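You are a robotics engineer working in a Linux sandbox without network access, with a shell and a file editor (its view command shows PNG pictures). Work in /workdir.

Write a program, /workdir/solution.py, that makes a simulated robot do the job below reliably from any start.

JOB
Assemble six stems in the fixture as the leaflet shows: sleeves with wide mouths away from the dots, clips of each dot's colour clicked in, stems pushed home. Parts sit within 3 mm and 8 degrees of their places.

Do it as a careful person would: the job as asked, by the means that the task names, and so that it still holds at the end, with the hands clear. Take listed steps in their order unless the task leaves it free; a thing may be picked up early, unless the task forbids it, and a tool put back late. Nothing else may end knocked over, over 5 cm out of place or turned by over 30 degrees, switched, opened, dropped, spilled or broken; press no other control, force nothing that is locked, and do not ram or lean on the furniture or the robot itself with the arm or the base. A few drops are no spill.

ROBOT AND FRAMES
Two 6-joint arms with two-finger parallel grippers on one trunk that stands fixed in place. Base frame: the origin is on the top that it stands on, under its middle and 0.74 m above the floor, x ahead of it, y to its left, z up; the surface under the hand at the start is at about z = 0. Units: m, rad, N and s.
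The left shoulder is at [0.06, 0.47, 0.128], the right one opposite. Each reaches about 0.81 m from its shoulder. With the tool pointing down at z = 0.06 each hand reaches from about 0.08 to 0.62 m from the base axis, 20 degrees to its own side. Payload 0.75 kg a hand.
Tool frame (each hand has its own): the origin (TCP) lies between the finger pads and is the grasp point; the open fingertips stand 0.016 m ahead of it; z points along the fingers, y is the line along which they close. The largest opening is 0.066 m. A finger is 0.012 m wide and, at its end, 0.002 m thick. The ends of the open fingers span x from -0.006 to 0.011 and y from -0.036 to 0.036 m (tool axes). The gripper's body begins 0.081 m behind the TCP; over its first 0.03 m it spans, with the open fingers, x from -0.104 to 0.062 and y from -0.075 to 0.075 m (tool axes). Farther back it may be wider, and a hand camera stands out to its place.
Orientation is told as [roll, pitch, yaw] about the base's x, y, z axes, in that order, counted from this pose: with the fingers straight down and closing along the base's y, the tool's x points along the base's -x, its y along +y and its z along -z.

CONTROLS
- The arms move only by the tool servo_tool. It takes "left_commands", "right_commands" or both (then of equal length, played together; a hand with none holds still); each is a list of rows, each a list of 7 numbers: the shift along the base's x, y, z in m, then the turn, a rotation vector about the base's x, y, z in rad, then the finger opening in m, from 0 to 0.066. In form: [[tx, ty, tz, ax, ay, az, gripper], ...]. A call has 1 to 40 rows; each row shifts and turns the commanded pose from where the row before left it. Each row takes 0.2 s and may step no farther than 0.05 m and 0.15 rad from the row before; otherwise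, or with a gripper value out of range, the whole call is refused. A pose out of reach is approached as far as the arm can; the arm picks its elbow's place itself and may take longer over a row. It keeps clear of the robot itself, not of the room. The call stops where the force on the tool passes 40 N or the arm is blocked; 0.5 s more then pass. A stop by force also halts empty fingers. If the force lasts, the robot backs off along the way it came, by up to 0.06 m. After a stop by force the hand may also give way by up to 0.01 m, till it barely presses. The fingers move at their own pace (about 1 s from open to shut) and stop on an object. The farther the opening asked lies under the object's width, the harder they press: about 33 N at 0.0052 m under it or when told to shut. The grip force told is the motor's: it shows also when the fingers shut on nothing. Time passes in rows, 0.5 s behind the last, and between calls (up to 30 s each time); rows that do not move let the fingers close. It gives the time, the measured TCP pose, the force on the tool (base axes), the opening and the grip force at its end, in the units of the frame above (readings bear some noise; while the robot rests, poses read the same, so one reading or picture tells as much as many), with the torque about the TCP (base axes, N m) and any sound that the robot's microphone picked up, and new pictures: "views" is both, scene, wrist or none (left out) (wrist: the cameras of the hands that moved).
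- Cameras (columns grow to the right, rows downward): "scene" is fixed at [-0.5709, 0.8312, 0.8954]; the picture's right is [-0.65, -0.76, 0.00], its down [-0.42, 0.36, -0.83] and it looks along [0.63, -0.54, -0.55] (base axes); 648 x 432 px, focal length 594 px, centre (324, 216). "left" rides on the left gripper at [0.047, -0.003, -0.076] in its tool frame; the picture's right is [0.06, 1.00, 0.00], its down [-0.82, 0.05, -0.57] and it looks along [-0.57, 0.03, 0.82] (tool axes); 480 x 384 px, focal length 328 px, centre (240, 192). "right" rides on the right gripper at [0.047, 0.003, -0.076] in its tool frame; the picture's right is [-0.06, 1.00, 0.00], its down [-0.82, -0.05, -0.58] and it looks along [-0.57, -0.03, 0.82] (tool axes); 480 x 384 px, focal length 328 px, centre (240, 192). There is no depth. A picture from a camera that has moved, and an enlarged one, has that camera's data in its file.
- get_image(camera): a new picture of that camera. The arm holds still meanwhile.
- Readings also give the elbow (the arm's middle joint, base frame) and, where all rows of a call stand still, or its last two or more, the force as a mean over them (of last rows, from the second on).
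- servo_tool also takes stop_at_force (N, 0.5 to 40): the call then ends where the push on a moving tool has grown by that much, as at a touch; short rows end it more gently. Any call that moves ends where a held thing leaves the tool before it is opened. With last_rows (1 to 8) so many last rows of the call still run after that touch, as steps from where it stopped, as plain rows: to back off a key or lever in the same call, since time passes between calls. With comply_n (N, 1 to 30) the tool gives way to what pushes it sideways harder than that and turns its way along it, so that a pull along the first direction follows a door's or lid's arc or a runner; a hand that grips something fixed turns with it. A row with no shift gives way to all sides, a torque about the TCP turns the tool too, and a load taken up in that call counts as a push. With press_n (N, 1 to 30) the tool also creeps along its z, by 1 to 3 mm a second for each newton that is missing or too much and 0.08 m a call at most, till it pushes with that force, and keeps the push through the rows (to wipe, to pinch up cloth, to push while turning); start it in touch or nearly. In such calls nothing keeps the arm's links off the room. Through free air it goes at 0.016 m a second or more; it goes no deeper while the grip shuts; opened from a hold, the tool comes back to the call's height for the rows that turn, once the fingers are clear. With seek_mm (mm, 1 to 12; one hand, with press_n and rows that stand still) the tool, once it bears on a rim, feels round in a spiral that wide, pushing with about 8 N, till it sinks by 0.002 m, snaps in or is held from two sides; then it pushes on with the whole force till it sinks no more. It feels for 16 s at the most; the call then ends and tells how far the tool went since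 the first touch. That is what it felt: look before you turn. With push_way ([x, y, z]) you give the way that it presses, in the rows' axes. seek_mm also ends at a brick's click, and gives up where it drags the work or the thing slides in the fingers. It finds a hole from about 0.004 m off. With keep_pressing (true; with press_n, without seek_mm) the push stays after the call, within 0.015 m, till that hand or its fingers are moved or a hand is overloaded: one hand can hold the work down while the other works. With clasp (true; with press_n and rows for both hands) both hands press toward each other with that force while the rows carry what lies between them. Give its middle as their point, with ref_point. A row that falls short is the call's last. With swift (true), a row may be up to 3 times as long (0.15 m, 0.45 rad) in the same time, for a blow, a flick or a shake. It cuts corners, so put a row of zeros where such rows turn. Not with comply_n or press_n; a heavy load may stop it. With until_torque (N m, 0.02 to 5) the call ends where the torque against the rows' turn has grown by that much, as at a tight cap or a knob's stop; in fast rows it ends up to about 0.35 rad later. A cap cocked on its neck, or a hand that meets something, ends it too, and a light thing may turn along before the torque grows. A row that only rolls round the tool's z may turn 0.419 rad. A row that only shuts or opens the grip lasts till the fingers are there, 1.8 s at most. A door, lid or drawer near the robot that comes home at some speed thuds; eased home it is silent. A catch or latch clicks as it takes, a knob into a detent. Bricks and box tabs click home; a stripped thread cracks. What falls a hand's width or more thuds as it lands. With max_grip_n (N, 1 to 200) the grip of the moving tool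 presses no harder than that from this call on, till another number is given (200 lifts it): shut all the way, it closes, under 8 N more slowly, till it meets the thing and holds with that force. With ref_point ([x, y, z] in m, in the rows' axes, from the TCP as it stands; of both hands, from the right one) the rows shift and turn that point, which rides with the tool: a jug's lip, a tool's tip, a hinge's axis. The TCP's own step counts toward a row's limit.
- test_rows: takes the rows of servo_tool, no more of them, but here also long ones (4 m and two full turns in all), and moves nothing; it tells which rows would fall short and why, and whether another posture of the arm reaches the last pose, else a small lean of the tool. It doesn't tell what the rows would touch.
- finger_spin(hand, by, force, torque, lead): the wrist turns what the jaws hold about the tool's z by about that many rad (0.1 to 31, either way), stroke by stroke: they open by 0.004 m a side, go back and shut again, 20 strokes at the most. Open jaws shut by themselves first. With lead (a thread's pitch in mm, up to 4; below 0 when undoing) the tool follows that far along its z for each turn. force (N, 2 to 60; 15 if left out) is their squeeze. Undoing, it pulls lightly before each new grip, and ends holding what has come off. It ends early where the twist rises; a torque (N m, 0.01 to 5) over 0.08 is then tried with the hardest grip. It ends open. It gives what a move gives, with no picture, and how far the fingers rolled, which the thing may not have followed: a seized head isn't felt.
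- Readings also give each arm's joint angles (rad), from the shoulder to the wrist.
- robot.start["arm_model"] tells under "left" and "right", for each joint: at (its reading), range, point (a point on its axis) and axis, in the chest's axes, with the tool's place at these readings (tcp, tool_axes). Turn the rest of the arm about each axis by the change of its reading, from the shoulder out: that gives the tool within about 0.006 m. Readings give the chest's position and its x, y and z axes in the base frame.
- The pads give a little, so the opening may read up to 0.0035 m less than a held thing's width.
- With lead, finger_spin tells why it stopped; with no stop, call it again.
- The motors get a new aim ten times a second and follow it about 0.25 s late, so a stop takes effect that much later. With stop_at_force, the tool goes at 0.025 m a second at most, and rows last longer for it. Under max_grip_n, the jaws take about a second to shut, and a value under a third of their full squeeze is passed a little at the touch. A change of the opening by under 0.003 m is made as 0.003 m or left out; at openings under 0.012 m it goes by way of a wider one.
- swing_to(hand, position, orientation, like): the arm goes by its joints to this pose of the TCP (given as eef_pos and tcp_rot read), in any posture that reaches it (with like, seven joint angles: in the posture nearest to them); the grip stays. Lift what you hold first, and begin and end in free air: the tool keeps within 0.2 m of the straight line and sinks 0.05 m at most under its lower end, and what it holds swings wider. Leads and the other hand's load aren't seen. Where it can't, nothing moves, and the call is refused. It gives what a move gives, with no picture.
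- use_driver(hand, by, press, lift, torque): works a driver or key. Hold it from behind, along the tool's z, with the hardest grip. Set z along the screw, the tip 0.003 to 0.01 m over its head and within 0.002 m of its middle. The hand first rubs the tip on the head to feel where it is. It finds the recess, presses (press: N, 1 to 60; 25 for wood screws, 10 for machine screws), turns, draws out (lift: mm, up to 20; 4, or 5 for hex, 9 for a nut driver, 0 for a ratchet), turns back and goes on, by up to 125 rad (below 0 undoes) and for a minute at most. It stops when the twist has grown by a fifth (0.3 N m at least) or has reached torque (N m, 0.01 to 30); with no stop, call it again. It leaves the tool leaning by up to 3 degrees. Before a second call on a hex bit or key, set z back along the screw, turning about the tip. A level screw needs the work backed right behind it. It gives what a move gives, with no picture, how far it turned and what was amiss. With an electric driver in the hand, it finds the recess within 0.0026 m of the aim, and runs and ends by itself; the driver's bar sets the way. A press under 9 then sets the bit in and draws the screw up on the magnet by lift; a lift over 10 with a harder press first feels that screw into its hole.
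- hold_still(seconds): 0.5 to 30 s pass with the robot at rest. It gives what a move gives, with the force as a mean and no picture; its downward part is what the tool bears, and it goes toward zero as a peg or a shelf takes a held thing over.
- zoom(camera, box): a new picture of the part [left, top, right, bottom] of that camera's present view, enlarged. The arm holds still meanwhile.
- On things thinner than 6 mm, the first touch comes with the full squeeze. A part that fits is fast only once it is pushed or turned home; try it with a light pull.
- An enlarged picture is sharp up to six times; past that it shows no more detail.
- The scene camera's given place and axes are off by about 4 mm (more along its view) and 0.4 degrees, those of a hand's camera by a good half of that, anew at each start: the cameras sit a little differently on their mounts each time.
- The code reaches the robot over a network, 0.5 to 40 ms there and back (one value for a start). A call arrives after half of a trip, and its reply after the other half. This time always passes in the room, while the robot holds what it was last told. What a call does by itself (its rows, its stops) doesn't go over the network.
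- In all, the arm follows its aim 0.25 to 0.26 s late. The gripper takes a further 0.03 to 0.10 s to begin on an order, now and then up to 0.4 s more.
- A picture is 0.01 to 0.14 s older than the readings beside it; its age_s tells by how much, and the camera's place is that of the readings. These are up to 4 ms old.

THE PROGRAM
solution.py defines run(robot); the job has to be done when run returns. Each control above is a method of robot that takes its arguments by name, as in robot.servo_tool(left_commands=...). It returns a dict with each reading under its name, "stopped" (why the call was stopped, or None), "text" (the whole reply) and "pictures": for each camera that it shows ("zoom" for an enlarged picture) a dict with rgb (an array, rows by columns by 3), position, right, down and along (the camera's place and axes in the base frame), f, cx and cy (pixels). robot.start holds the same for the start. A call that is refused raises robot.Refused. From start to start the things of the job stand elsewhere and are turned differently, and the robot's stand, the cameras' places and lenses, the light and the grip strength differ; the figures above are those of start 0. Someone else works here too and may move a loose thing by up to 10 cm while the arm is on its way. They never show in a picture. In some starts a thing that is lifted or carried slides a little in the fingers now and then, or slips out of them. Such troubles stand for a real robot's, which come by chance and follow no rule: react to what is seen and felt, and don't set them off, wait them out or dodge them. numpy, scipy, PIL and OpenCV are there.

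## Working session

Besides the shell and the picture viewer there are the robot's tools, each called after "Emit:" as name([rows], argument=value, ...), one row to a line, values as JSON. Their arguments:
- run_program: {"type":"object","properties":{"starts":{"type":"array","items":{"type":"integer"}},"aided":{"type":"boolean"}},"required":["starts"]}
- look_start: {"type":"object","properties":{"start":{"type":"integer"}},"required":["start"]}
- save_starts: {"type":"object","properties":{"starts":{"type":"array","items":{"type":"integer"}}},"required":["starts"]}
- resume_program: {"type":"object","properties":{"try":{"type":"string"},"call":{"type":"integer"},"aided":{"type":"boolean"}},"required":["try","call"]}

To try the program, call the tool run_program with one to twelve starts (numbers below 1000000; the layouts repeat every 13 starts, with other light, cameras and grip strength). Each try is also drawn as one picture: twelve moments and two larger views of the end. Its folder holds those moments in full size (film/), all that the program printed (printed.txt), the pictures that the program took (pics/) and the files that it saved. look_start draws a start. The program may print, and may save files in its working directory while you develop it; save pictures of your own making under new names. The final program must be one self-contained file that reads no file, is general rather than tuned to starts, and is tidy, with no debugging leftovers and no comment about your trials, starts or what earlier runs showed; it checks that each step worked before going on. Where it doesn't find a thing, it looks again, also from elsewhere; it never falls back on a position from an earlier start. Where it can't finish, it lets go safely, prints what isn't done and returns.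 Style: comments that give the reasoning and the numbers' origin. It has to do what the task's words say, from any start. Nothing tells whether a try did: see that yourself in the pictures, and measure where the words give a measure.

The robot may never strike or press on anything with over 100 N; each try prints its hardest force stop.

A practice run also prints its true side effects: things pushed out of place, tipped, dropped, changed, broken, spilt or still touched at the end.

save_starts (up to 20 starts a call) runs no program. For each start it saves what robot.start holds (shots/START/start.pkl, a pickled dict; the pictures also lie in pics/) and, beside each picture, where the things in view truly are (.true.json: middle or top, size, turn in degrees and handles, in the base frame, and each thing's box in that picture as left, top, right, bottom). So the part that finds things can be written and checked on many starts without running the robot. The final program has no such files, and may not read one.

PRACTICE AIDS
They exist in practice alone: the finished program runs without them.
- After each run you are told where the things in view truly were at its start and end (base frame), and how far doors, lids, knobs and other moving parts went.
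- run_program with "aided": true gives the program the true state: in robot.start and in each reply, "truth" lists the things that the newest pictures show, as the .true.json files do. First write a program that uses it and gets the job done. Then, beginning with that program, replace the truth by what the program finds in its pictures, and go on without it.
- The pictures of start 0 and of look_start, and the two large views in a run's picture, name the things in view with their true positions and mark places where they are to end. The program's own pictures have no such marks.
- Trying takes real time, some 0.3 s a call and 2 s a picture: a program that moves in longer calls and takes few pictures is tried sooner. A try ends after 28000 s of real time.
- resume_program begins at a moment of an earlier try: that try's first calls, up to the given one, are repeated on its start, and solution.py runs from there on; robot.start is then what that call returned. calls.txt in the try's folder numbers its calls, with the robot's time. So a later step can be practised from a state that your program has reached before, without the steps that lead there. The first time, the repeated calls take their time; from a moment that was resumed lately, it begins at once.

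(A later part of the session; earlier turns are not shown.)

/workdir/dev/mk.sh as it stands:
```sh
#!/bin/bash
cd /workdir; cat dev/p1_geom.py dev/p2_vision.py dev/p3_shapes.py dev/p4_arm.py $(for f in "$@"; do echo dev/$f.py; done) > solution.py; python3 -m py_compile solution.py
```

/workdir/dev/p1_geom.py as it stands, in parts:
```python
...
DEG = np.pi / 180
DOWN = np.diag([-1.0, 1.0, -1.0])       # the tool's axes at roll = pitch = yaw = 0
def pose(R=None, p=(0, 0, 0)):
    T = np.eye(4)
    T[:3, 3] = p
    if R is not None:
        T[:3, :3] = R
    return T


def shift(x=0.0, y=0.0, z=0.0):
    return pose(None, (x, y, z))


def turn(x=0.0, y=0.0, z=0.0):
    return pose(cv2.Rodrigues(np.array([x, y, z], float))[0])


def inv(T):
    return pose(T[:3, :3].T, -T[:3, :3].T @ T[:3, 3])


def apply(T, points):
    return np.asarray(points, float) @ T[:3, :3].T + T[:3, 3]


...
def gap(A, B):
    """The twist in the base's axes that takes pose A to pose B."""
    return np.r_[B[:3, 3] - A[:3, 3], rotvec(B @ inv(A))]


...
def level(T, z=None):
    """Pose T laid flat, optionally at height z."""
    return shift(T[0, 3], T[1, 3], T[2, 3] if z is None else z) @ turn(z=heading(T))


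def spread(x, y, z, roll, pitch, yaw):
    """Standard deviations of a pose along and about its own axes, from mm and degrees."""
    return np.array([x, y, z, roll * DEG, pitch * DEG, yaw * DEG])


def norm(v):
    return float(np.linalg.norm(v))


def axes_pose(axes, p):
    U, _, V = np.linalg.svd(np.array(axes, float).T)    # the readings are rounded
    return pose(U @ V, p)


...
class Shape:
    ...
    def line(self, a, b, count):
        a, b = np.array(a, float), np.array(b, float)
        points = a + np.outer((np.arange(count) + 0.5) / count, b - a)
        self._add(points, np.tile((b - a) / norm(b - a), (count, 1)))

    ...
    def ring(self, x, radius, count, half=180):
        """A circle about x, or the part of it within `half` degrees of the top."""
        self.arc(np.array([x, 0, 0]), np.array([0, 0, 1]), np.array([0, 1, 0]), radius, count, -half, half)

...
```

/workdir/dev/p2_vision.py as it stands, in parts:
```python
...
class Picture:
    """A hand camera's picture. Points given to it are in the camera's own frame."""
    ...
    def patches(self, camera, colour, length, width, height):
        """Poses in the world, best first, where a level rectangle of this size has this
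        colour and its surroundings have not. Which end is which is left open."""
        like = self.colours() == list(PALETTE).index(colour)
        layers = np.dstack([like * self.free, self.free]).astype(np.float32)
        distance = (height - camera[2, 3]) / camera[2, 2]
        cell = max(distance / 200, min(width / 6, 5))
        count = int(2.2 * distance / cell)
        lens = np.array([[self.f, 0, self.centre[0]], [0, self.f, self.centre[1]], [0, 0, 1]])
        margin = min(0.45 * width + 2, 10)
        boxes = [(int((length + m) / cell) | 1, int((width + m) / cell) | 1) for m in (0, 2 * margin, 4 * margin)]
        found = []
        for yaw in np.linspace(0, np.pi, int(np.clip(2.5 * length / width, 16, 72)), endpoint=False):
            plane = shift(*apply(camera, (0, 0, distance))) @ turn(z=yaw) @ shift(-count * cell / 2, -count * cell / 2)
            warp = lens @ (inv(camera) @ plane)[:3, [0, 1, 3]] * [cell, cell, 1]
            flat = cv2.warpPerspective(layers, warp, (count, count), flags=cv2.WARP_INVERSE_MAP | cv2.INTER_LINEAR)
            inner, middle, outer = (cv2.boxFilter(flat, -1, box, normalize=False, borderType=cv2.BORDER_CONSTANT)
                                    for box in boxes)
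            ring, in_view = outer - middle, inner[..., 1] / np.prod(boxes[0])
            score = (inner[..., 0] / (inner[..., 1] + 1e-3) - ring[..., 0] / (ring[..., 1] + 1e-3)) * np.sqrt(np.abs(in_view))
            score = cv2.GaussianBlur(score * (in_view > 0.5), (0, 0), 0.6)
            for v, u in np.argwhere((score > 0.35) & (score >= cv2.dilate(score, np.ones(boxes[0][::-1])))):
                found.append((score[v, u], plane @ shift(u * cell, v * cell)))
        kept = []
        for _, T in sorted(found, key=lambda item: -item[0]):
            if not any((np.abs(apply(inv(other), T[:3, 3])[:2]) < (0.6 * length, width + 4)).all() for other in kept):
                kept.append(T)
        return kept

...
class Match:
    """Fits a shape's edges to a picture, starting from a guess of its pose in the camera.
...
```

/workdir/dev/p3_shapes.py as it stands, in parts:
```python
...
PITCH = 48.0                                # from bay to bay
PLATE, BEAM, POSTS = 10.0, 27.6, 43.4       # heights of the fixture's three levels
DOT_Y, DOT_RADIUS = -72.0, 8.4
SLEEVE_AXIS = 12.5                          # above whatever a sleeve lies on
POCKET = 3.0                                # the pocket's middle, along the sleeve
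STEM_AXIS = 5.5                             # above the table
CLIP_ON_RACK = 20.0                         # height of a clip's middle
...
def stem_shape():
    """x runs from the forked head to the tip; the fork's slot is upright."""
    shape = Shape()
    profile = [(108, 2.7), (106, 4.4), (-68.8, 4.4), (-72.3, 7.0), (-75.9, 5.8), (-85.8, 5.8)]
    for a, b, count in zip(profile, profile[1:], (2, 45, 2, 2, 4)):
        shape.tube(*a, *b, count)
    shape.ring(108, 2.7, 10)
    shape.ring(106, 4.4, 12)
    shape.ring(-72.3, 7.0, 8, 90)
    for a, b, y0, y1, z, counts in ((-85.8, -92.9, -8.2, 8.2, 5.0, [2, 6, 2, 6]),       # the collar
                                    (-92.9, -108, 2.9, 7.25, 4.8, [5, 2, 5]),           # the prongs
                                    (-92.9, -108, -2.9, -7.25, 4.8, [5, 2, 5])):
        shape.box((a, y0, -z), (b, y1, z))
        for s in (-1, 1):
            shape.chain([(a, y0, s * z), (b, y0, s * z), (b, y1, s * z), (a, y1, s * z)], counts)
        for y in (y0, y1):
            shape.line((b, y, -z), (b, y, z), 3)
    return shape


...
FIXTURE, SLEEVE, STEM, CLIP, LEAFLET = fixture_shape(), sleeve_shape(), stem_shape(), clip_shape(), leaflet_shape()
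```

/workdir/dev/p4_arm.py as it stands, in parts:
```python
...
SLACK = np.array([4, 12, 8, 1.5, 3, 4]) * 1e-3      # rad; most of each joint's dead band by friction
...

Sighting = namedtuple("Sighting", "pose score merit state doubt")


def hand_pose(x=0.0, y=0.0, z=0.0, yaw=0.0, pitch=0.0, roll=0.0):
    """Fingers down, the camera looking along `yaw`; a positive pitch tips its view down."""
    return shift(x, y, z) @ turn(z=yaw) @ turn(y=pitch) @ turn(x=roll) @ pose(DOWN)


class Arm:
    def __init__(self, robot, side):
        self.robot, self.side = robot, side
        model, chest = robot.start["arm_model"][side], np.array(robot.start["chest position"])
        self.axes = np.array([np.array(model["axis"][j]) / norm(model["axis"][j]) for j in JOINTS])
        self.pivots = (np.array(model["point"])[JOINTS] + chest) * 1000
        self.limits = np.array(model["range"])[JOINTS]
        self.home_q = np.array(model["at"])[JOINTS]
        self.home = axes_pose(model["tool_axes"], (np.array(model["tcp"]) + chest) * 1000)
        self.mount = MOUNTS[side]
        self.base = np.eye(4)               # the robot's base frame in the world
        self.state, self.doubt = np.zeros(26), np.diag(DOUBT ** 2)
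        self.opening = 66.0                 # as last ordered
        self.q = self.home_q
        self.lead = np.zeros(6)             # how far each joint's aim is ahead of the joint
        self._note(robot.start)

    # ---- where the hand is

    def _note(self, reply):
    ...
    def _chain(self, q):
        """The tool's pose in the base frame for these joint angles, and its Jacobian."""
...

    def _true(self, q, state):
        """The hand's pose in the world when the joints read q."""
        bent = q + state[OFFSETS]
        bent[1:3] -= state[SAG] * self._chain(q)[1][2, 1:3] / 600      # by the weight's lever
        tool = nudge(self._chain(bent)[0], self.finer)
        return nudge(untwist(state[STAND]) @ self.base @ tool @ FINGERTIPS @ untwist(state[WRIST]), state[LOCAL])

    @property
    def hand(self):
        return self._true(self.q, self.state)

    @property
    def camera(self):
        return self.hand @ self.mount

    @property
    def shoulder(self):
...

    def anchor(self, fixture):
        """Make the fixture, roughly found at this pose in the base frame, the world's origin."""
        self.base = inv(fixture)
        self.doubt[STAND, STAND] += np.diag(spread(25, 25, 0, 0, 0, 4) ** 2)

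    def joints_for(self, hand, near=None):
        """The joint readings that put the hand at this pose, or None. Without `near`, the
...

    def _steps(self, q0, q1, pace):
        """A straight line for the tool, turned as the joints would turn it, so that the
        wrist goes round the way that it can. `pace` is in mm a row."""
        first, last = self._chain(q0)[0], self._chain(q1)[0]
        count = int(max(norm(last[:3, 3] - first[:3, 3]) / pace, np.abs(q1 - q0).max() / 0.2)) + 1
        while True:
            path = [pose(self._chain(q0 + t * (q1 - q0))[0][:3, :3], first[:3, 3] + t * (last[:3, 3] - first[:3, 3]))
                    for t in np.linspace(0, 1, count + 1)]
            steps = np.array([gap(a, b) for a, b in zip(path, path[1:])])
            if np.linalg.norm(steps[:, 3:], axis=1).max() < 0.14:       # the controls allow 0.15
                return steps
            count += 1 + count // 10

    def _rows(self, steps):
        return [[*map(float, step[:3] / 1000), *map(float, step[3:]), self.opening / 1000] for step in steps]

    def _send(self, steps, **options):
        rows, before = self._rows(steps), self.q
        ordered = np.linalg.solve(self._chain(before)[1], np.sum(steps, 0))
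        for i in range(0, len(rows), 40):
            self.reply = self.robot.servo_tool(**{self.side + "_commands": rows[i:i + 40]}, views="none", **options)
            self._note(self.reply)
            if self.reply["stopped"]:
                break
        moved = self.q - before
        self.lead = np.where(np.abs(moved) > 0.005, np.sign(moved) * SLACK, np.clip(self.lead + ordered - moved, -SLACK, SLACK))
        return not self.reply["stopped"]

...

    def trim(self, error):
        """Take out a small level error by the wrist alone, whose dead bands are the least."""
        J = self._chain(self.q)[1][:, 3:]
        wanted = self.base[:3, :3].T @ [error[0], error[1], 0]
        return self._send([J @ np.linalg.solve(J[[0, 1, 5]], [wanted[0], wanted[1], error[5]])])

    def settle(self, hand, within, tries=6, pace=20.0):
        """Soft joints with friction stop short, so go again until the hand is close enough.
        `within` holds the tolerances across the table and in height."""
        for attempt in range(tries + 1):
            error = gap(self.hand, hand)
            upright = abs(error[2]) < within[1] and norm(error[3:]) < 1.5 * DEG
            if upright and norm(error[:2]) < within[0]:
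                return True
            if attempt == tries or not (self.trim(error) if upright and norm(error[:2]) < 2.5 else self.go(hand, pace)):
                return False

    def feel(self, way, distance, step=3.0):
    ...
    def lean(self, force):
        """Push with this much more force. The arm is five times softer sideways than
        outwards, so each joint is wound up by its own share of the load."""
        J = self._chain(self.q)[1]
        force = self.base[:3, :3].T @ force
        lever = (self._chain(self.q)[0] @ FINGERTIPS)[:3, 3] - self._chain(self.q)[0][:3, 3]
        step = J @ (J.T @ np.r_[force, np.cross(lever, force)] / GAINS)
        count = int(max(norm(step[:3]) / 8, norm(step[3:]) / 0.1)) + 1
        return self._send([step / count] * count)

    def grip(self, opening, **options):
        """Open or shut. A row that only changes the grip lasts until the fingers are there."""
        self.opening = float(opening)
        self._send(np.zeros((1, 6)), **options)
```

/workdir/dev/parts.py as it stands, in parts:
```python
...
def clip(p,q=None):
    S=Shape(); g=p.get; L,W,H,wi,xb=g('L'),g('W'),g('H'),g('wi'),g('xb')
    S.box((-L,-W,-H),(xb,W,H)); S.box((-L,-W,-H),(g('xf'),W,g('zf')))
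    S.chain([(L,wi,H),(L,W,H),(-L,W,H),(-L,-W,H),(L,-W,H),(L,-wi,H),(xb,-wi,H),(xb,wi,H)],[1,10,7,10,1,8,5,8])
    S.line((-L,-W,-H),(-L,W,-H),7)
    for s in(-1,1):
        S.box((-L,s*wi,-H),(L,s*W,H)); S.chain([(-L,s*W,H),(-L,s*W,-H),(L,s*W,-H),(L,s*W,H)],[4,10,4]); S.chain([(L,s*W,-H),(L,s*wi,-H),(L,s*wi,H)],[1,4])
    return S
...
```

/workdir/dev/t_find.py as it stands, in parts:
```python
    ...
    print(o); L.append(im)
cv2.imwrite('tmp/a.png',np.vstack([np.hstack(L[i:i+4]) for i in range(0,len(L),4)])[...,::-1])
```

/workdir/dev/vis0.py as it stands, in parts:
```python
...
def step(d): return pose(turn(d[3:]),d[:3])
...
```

```bash
cd /workdir && python3 - <<'E'
import re
s=open('dev/p3_shapes.py').read()
s=s.replace("PLATE, BEAM, POSTS = 10.0, 27.6, 43.4 ","PLATE, BEAM, POSTS = 12.0, 29.6, 45.4 ")
s=s.replace("POCKET = 3.0 ","SEAT = 42.5                                 # height of a seated sleeve's axis\nPOCKET = 3.0 ")
s=s.replace("profile = [(108, 2.7), (106, 4.4), (-68.8, 4.4), (-72.3, 7.0), (-75.9, 5.8), (-85.8, 5.8)]","profile = [(108, 2.7), (106, 4.5), (-68.8, 4.5), (-72.3, 7.0), (-75.9, 5.8), (-85.0, 5.8)]")
s=s.replace("shape.ring(106, 4.4, 12)","shape.ring(106, 4.5, 12)").replace("((-85.8, -92.9, -8.2","((-85.0, -92.9, -8.2")
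open('dev/p3_shapes.py','w').write(s)

s=open('dev/p2_vision.py').read()
s=s.replace("(score > 0.35)","(score > 0.45)")
open('dev/p2_vision.py','w').write(s)

s=open('dev/p4_arm.py').read()
s=s.replace('''Sighting = namedtuple("Sighting", "pose score merit state doubt")
''','''Sighting = namedtuple("Sighting", "pose score merit state doubt")


class Mishap(Exception):
    """A step did not go as planned; it may be tried again."""
''')
s=s.replace('''        self._note(robot.start)

''','''        self.load = None                    # the part between the fingers,
        self.held = None                    # and its pose in the hand's frame
        self.sounds = ""
        self._note(robot.start)

''',1)
a=s.index("    @property\n    def shoulder"); b=s.index("    def anchor")
s=s[:a]+'''    def links(self, q):
        """Points along the forearm in the world, from the upper arm's far corner (300 mm
        from the shoulder, straight up when that joint reads 0) to the wrist."""
        swing = q[0] * self.axes[0, 2]
        corner = self.pivots[1] + 300 * np.r_[np.sin(q[1]) * np.array([np.cos(swing), np.sin(swing)]), np.cos(q[1])]
        wrist = apply(self._chain(q)[0] @ inv(self.home), self.pivots[4])
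        return apply(self.base, np.linspace(corner, wrist, 6))

'''+s[b:]
s=s.replace('''    def _steps(self, q0, q1, pace):''','''    def along(self, start, goal):
        """Hand poses and joints about every 40 mm or 0.25 rad of the way that `go` takes."""
        q0, q1 = self.joints_for(start), self.joints_for(goal)
        if q0 is None or q1 is None:
            yield goal, None
            return
        count, q = int(max(norm(gap(start, goal)[:3]) / 40, np.abs(q1 - q0).max() / 0.25)) + 1, q0
        for t in np.arange(1, count + 1) / count:
            hand = pose(self._true(q0 + t * (q1 - q0), self.state)[:3, :3], start[:3, 3] + t * gap(start, goal)[:3])
            q = self.joints_for(hand, q)
            yield hand, q

    def _steps(self, q0, q1, pace):''')
a=s.index("    def _send("); b=s.index("    def trim(")
s=s[:a]+'''    def _send(self, steps):
        rows, before = self._rows(steps), self.q
        ordered = np.linalg.solve(self._chain(before)[1], np.sum(steps, 0))
        for i in range(0, len(rows), 40):
            reply = self.robot.servo_tool(**{self.side + "_commands": rows[i:i + 40]}, views="none")
            self._note(reply)
            self.sounds += str(reply.get("heard") or "")
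            if reply["stopped"]:
                self.lead = np.zeros(6)
                raise Mishap(f"the {self.side} arm was stopped: {reply['stopped']}")
        moved = self.q - before
        self.lead = np.where(np.abs(moved) > 0.005, np.sign(moved) * SLACK, np.clip(self.lead + ordered - moved, -SLACK, SLACK))

    def go(self, hand, pace=45.0):
        """Move by the difference between where the hand is and this pose. A joint that turns
        back first gets its dead band on top, or the hand would swerve by several mm."""
        q = self.joints_for(hand, self.q if norm(gap(self.hand, hand)[3:]) < 0.5 else None)
        if q is None:
            raise Mishap(f"the {self.side} arm can't reach")
        steps = self._steps(self.q, q, pace)
        first, last = self._chain(self.q)[1], self._chain(q)[1]
        going, ending = (np.linalg.solve(J, step) * len(steps) for J, step in ((first, steps[0]), (last, steps[-1])))
        early = np.where(np.abs(going) > 0.002, np.sign(going) * SLACK, self.lead)
        late = np.where(np.abs(ending) > 0.02, np.sign(ending) * SLACK, early)
        steps = np.vstack([first @ (early - self.lead), steps, last @ (late - early)])
        self._send([step for step in steps if step.any()] or [np.zeros(6)])
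        if np.abs(ending).max() > 0.2:
            self.lead = late

'''+s[b:]
s=s.replace("        return self._send([J @ np.linalg.solve(J[[0, 1, 5]]","        self._send([J @ np.linalg.solve(J[[0, 1, 5]]")
s=s.replace('''        for attempt in range(tries + 1):
            error = gap(self.hand, hand)
            upright = abs(error[2]) < within[1] and norm(error[3:]) < 1.5 * DEG
            if upright and norm(error[:2]) < within[0]:
                return True
            if attempt == tries or not (self.trim(error) if upright and norm(error[:2]) < 2.5 else self.go(hand, pace)):
                return False
''','''        for _ in range(tries):
            error = gap(self.hand, hand)
            upright = abs(error[2]) < within[1] and norm(error[3:]) < 1.5 * DEG
            if upright and norm(error[:2]) < within[0]:
                return
            if upright and norm(error[:2]) < 2.5:
                self.trim(error)
            else:
                self.go(hand, pace)
''')
s=s.replace("        return self._send([step / count] * count)","        self._send([step / count] * count)")
s=s.replace('''    def grip(self, opening, **options):''','''    def grip(self, opening):''').replace("self._send(np.zeros((1, 6)), **options)","self._send(np.zeros((1, 6)))")
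open('dev/p4_arm.py','w').write(s)
E
cat > dev/p5_plan.py <<'E'


# ----------------------------------------------------------------------------- planning

CRUISE = 90.0       # fingertips in transit: 30 mm over the filled fixture, for load and sag
SIDE_WALL = 590.0   # the table ends 120 mm beyond each arm's base, at a wall or other furniture

# The gripper's body by the robot's description, the wrist above it, and the fingers' outsides.
BODY = np.array([(x, y, -97) for x in np.linspace(-108, 58, 5) for y in np.linspace(-75, 75, 5)]
                + [(x, y, -127) for x in (-108, 75) for y in (-75, 0, 75)]
                + [(x, y, -190) for x in (-60, 60) for y in (-50, 50)], float)
FINGERS = np.array([(0, -25, 0), (0, 25, 0), (14, -50, -44), (14, 50, -44), (-25, -35, -50), (-25, 35, -50)], float)

# What tells the parts apart, and how each is taken. The size is that of its patch of colour,
# `height` that of its axis where it waits, `gripped` what the fingers read on it. They take
# it at `grip_x`, their lowest corner `depth` under its axis, at one of the `pitches`.
Kind = namedtuple("Kind", "name shape colour length width height opening gripped grip_x depth ends pitches")

# A sleeve is taken between its lugs, and a clip by its upper half, clear of the pocket's rails.
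SLEEVES = Kind("sleeve", SLEEVE, "grey", 96, 20, SLEEVE_AXIS, 42, 28.1, 1.6, 6.0, (0, np.pi), (0, -8, 8, -16, 16, -24, 24))
CLIPS = {colour: Kind(colour + " clip", CLIP, colour, 16, 10, CLIP_ON_RACK, 24, 10.3, 0, 0.5, (0, np.pi), SLEEVES.pitches)
         for colour in ("red", "green", "blue")}
# A stem is taken behind its middle, leaning back, so that the camera sees the tip ahead.
STEMS = Kind("stem", STEM, "orange", 210, 7, STEM_AXIS, 26, 8.0, -50, 4.0, (0,), (-12, -18, -6, -24, 0, 8, 16))


class Part:
    def __init__(self, kind, place, score=1.0, flat=True):
        self.kind, self.pose, self.score = kind, place, score
        self.flat = flat                    # lying level at its kind's height


def raised(hand, z=CRUISE):
    return shift(z=max(z - hand[2, 3], 0)) @ hand


def grasp_pose(kind, end, pitch):
    """The hand in the part's frame. The fingertips are 10 mm wide, so a corner dips with pitch."""
    reach = (kind.depth - 5 * abs(np.sin(pitch))) / np.cos(pitch)
    return hand_pose(kind.grip_x, 0, 0, end, pitch) @ shift(z=reach)


class Planner:
    """Chooses grasps, viewpoints and routes that the arms can reach without touching anything."""

    def __init__(self, arms):
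        self.arms = arms
        # Upright cylinders in the base frame (centre, radius, top): the mast, the arms' feet and turrets.
        self.columns = [(np.zeros(2), 45, 2000)]
        self.columns += [(arm.pivots[0, :2], radius, top) for arm in arms for radius, top in ((105, 45), (80, 170))]
        self.blocks = []                    # (pose in the world, low corner, high corner)
        self.fixture = None                 # one more such block, which fingers may enter to work

    def distances(self, arm, points, fixture=True):
        """How far each of these points in the world is from the nearest fixed thing."""
        p = apply(inv(arm.base), points)
        gaps = [SIDE_WALL - np.abs(p[:, 1])]
        gaps += [np.maximum(np.hypot(*(p[:, :2] - centre).T) - radius, p[:, 2] - top) for centre, radius, top in self.columns]
        for place, low, high in self.blocks + ([self.fixture] if fixture and self.fixture else []):
            p = apply(inv(place), points)
            gaps.append(np.maximum(low - p, p - high).max(1))
        return np.min(gaps, 0)

    def strain(self, arm, hand, q, load=(), working=False):
        """A cost for one pose: 0 if easy, growing near obstacles and the ends of the joints'
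        ranges, infinite if unsafe. `load` holds points of a carried part in the hand's frame."""
        if q is None or q[2] < 0.5 or abs(q[5]) > 2.93:
            return np.inf
        body, tips = apply(hand, BODY), apply(hand, np.vstack([FINGERS, *load]))
        room = min(self.distances(arm, body).min(), body[:, 2].min() - 25,      # loose parts are 25 mm high
                   self.distances(arm, tips, not working).min(),
                   self.distances(arm, arm.links(q)).min() - 32)                # half a link's width
        if room < 6:
            return np.inf
        return max(0, 25 - room) / 5 + 8 * max(0, 1.0 - q[2]) + 5 * max(0, abs(q[5]) - 2.6)

    def cost(self, arm, hands):
        """The worst strain among these working poses."""
        worst = 0.0
        for hand in hands:
            worst = max(worst, self.strain(arm, hand, arm.joints_for(hand), working=True))
            if worst == np.inf:
                break
        return worst

    def grasp(self, arm, part, places):
        """The best way for this arm to take a part and hold it at all these places: (cost, the
        hand in the part's frame). To reach farther or dodge a wall, the hand may come rolled
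        or turned a little; the pads then pull the part into line."""
        kind, best = part.kind, (np.inf, None)
        for end in kind.ends:
            for pitch in kind.pitches:
                grasp = grasp_pose(kind, end, pitch * DEG)
                fixed = abs(pitch - kind.pitches[0]) / 8
                if fixed < best[0]:
                    fixed += self.cost(arm, [place @ grasp for place in places] + [raised(places[0] @ grasp)])
                for roll, yaw in ((0, 0), (-7, 0), (7, 0), (-14, 0), (14, 0), (0, -10), (0, 10), (0, -18), (0, 18)):
                    cost = fixed + abs(roll) / 3 + abs(yaw) / 2
                    if cost < best[0]:
                        askew = shift(kind.grip_x) @ turn(z=yaw * DEG) @ turn(x=roll * DEG) @ shift(-kind.grip_x) @ grasp
                        cost += self.cost(arm, [part.pose @ askew, raised(part.pose @ askew)])
                        best = min(best, (cost, askew), key=lambda item: item[0])
        return best

    def viewpoint(self, arm, point, distance):
        """A hand pose from which the camera looks at this point, as steeply as may be."""
        best = (np.inf, None)
        for pitch in (15, 0, -15):
            for yaw in np.arange(12) * 30 * DEG:
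                hand = hand_pose(0, 0, 0, yaw, pitch * DEG)
                hand = shift(*(point - apply(hand @ arm.mount, (0, 0, distance)))) @ hand
                q = arm.joints_for(hand)
                cost = self.strain(arm, hand, q)
                if cost < np.inf:
                    best = min(best, (cost + (15 - pitch) / 10 + norm(q - arm.q) / 2, hand), key=lambda item: item[0])
        return best[1]

    def route(self, arm, goal):
        """Hand poses that lead to the goal at cruising height: straight if that is free, else
        by way of one pose in the open in front of the arm's base."""
        load = []
        if arm.load:
            load = [apply(arm.held, np.outer(np.linspace(-0.53, 0.53, 7) * arm.load.kind.length, (1, 0, 0)))]
        start, end = raised(arm.hand), raised(goal)

        def free(a, b):
            # Near its ends a leg is as good as the pose that it leaves or makes for.
            return all(q is not None and (self.strain(arm, hand, q, load) < np.inf or norm(gap(hand, end)[:3]) < 1)
                       for hand, q in arm.along(a, b))

        if free(start, end):
            return [start, end]
        inward = -np.sign(arm.pivots[0, 1])
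        vias = [arm.base @ shift(*arm.pivots[0, :2]) @ turn(z=inward * swing * DEG) @ hand_pose(radius, 0, z, yaw * DEG)
                for swing in (15, 35, 55, 75) for radius in (260, 340, 420) for yaw in range(-150, 151, 50)
                for z in {CRUISE, max(start[2, 3], end[2, 3]), 180}]
        vias.sort(key=lambda via: sum(norm(d[:3]) + 60 * norm(d[3:]) for d in (gap(start, via), gap(via, end))))
        for via in vias:
            if self.strain(arm, via, arm.joints_for(via), load) < np.inf and free(start, via) and free(via, end):
                return [start, via, end]
        raise Mishap(f"the {arm.side} arm finds no free way")
E
cat > dev/raw.py <<'E'
import sys,pickle,glob,os
src=''.join(open(f'/workdir/dev/{p}.py').read() for p in('p1_geom','p2_vision','p3_shapes','p4_arm','p5_plan','p6_job') if os.path.exists(f'/workdir/dev/{p}.py')); exec(src)
np.set_printoptions(suppress=True,linewidth=220,precision=1)
def loadraw(run):
    d=glob.glob(f'/workdir/runs/{run}_*')[0]; st=pickle.load(open(d+'/start.pkl','rb')); out=[]; f=open(d+'/raw.pkl','rb')
    try:
        while True: out.append(pickle.load(f))
    except EOFError: pass
    return st,out
class Fake:
    def __init__(s,st): s.start=st
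def fmt(T):
    e = Rotation.from_matrix(T[:3, :3]).as_euler('xyz') / DEG
    return f"({T[0,3]:.1f},{T[1,3]:.1f},{T[2,3]:.1f}|{e[0]:.1f},{e[1]:.1f},{e[2]:.1f})"
def fmh(T): return fmt(T @ pose(DOWN))
E
cat > dev/t_fix.py <<'E'
from raw import *
out={}; ims=[]
for i in range(13):
    st=pickle.load(open(f'shots/{i}/start.pkl','rb')); d=st['pictures']['scene']; P=Picture(d)
    C=axes_pose([d['right'],d['down'],d['along']],np.array(d['position'])*1000)
    best=max((Match(P,FIXTURE,inv(C)@shift(x,0,0),np.diag(spread(12,12,3,.4,.4,2)**2)) for x in(310,360)),key=lambda m:m.merit)
    F=level(C@best.pose,0)
    m=Match(P,LEAFLET,inv(C)@F@shift(175,0,0),np.diag(spread(6,20,2,.4,.4,1.5)**2)); Lf=C@m.pose
    print(i,fmt(C@best.pose),round(best.score,2),'leaf',fmt(inv(C@best.pose)@Lf),round(m.score,2),(np.array(st['left_eef_pos'])*1000).round(),(np.array(st['right_eef_pos'])*1000).round())
    out[i]=(F,level(inv(C@best.pose)@Lf,0))
pickle.dump(out,open('tmp/fl.pkl','wb'))
E
python3 dev/t_fix.py
```

```text
0 (309.1,-3.5,0.3|-0.0,0.0,0.1) 0.6 leaf (176.2,4.0,-0.6|0.8,0.1,2.0) 0.51 [288.  -2. 223.] [ 260. -328.  334.]
1 (363.0,0.2,0.8|-0.1,-0.1,-0.5) 0.79 leaf (175.9,4.0,-0.8|-0.2,-0.1,0.5) 0.95 [396. 470. 305.] [ 283. -308.  312.]
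2 (312.2,-2.4,0.4|0.0,-0.0,-0.1) 0.61 leaf (176.9,-3.7,0.0|-0.2,0.1,-0.4) 0.75 [396. 471. 275.] [ 397. -431.  281.]
3 (363.1,3.5,0.8|-0.1,-0.1,0.1) 0.74 leaf (175.3,-3.0,-0.5|-0.4,-0.1,-0.4) 0.96 [395. 472. 202.] [ 287. -305.  354.]
4 (315.7,-2.2,1.7|-0.1,-0.2,-0.3) 0.76 leaf (176.7,-3.7,-1.4|-0.5,-0.1,-0.4) 0.95 [396. 469. 260.] [ 285. -377.  267.]
5 (312.8,3.0,1.2|-0.1,-0.1,-0.2) 0.79 leaf (172.1,-23.8,-1.0|-0.4,-0.1,2.2) 0.96 [395. 469. 249.] [ 325. -407.  255.]
6 (319.3,-1.0,0.7|-0.1,-0.1,0.1) 0.74 leaf (178.1,6.6,-1.2|0.8,0.6,-1.6) 0.82 [394. 468. 202.] [ 251. -366.  352.]
7 (308.9,5.4,0.0|-0.1,0.1,-0.1) 0.82 leaf (174.4,-1.6,0.5|-0.2,-0.1,-0.5) 0.96 [396. 468. 282.] [ 267. -386.  289.]
8 (326.1,-20.3,3.6|-0.2,0.0,-0.0) 0.67 leaf (183.8,-25.5,-1.1|-0.8,0.2,1.2) 0.74 [394. 472. 202.] [ 309. -339.  336.]
9 (350.2,16.2,-1.7|0.0,0.1,-0.2) 0.6 leaf (175.5,-8.5,2.0|0.0,0.1,-1.2) 0.82 [396. 470. 271.] [ 331. -499.  278.]
10 (361.4,-4.8,1.0|-0.2,-0.1,0.0) 0.76 leaf (175.9,-2.8,-0.4|-0.5,-0.1,-0.4) 0.96 [396. 471. 278.] [ 341. -444.  284.]
11 (324.3,5.6,0.2|-0.0,-0.1,0.2) 0.57 leaf (172.1,-18.9,-0.8|-0.4,0.2,-1.4) 0.63 [396. 470. 272.] [ 392. -458.  278.]
12 (361.8,14.9,-0.7|-0.0,0.1,0.3) 0.73 leaf (168.8,-47.4,0.4|-0.1,-0.0,-4.9) 0.85 [397. 471. 283.] [ 313. -438.  290.]
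```

```bash
cd /workdir && cat > dev/t_room.py <<'E'
from raw import *
FL=pickle.load(open('tmp/fl.pkl','rb')); ims=[]
for i in range(13):
    st=pickle.load(open(f'shots/{i}/start.pkl','rb')); d=st['pictures']['scene']; P=Picture(d)
    C=axes_pose([d['right'],d['down'],d['along']],np.array(d['position'])*1000); F,Lf=FL[i]
    # top view in the fixture's frame, 3 mm per px
    lens=np.array([[P.f,0,P.centre[0]],[0,P.f,P.centre[1]],[0,0,1]])
    plane=F@shift(500,720)@pose(np.array([[0,-1,0],[-1,0,0],[0,0,-1.]]))
    warp=lens@(inv(C)@plane)[:3,[0,1,3]]*[3,3,1]
    im=cv2.warpPerspective(P.rgb,warp,(480,340),flags=cv2.WARP_INVERSE_MAP|cv2.INTER_LINEAR); im=cv2.convertScaleAbs(im,alpha=1.3)
    f=lambda x,y:(int((720-y)/3),int((500-x)/3))
    cv2.rectangle(im,f(365,590),f(-425,-590),(255,0,0))
    cv2.putText(im,str(i),(10,30),0,1,(255,255,0),2); ims.append(im)
ims=[ims[i] for i in (0,1,2,5,6,8,9,11,12)]
cv2.imwrite('tmp/a.png',np.vstack([np.hstack(ims[i:i+3]) for i in range(0,9,3)])[...,::-1])
E
python3 dev/t_room.py
```

```text
(no output)
```

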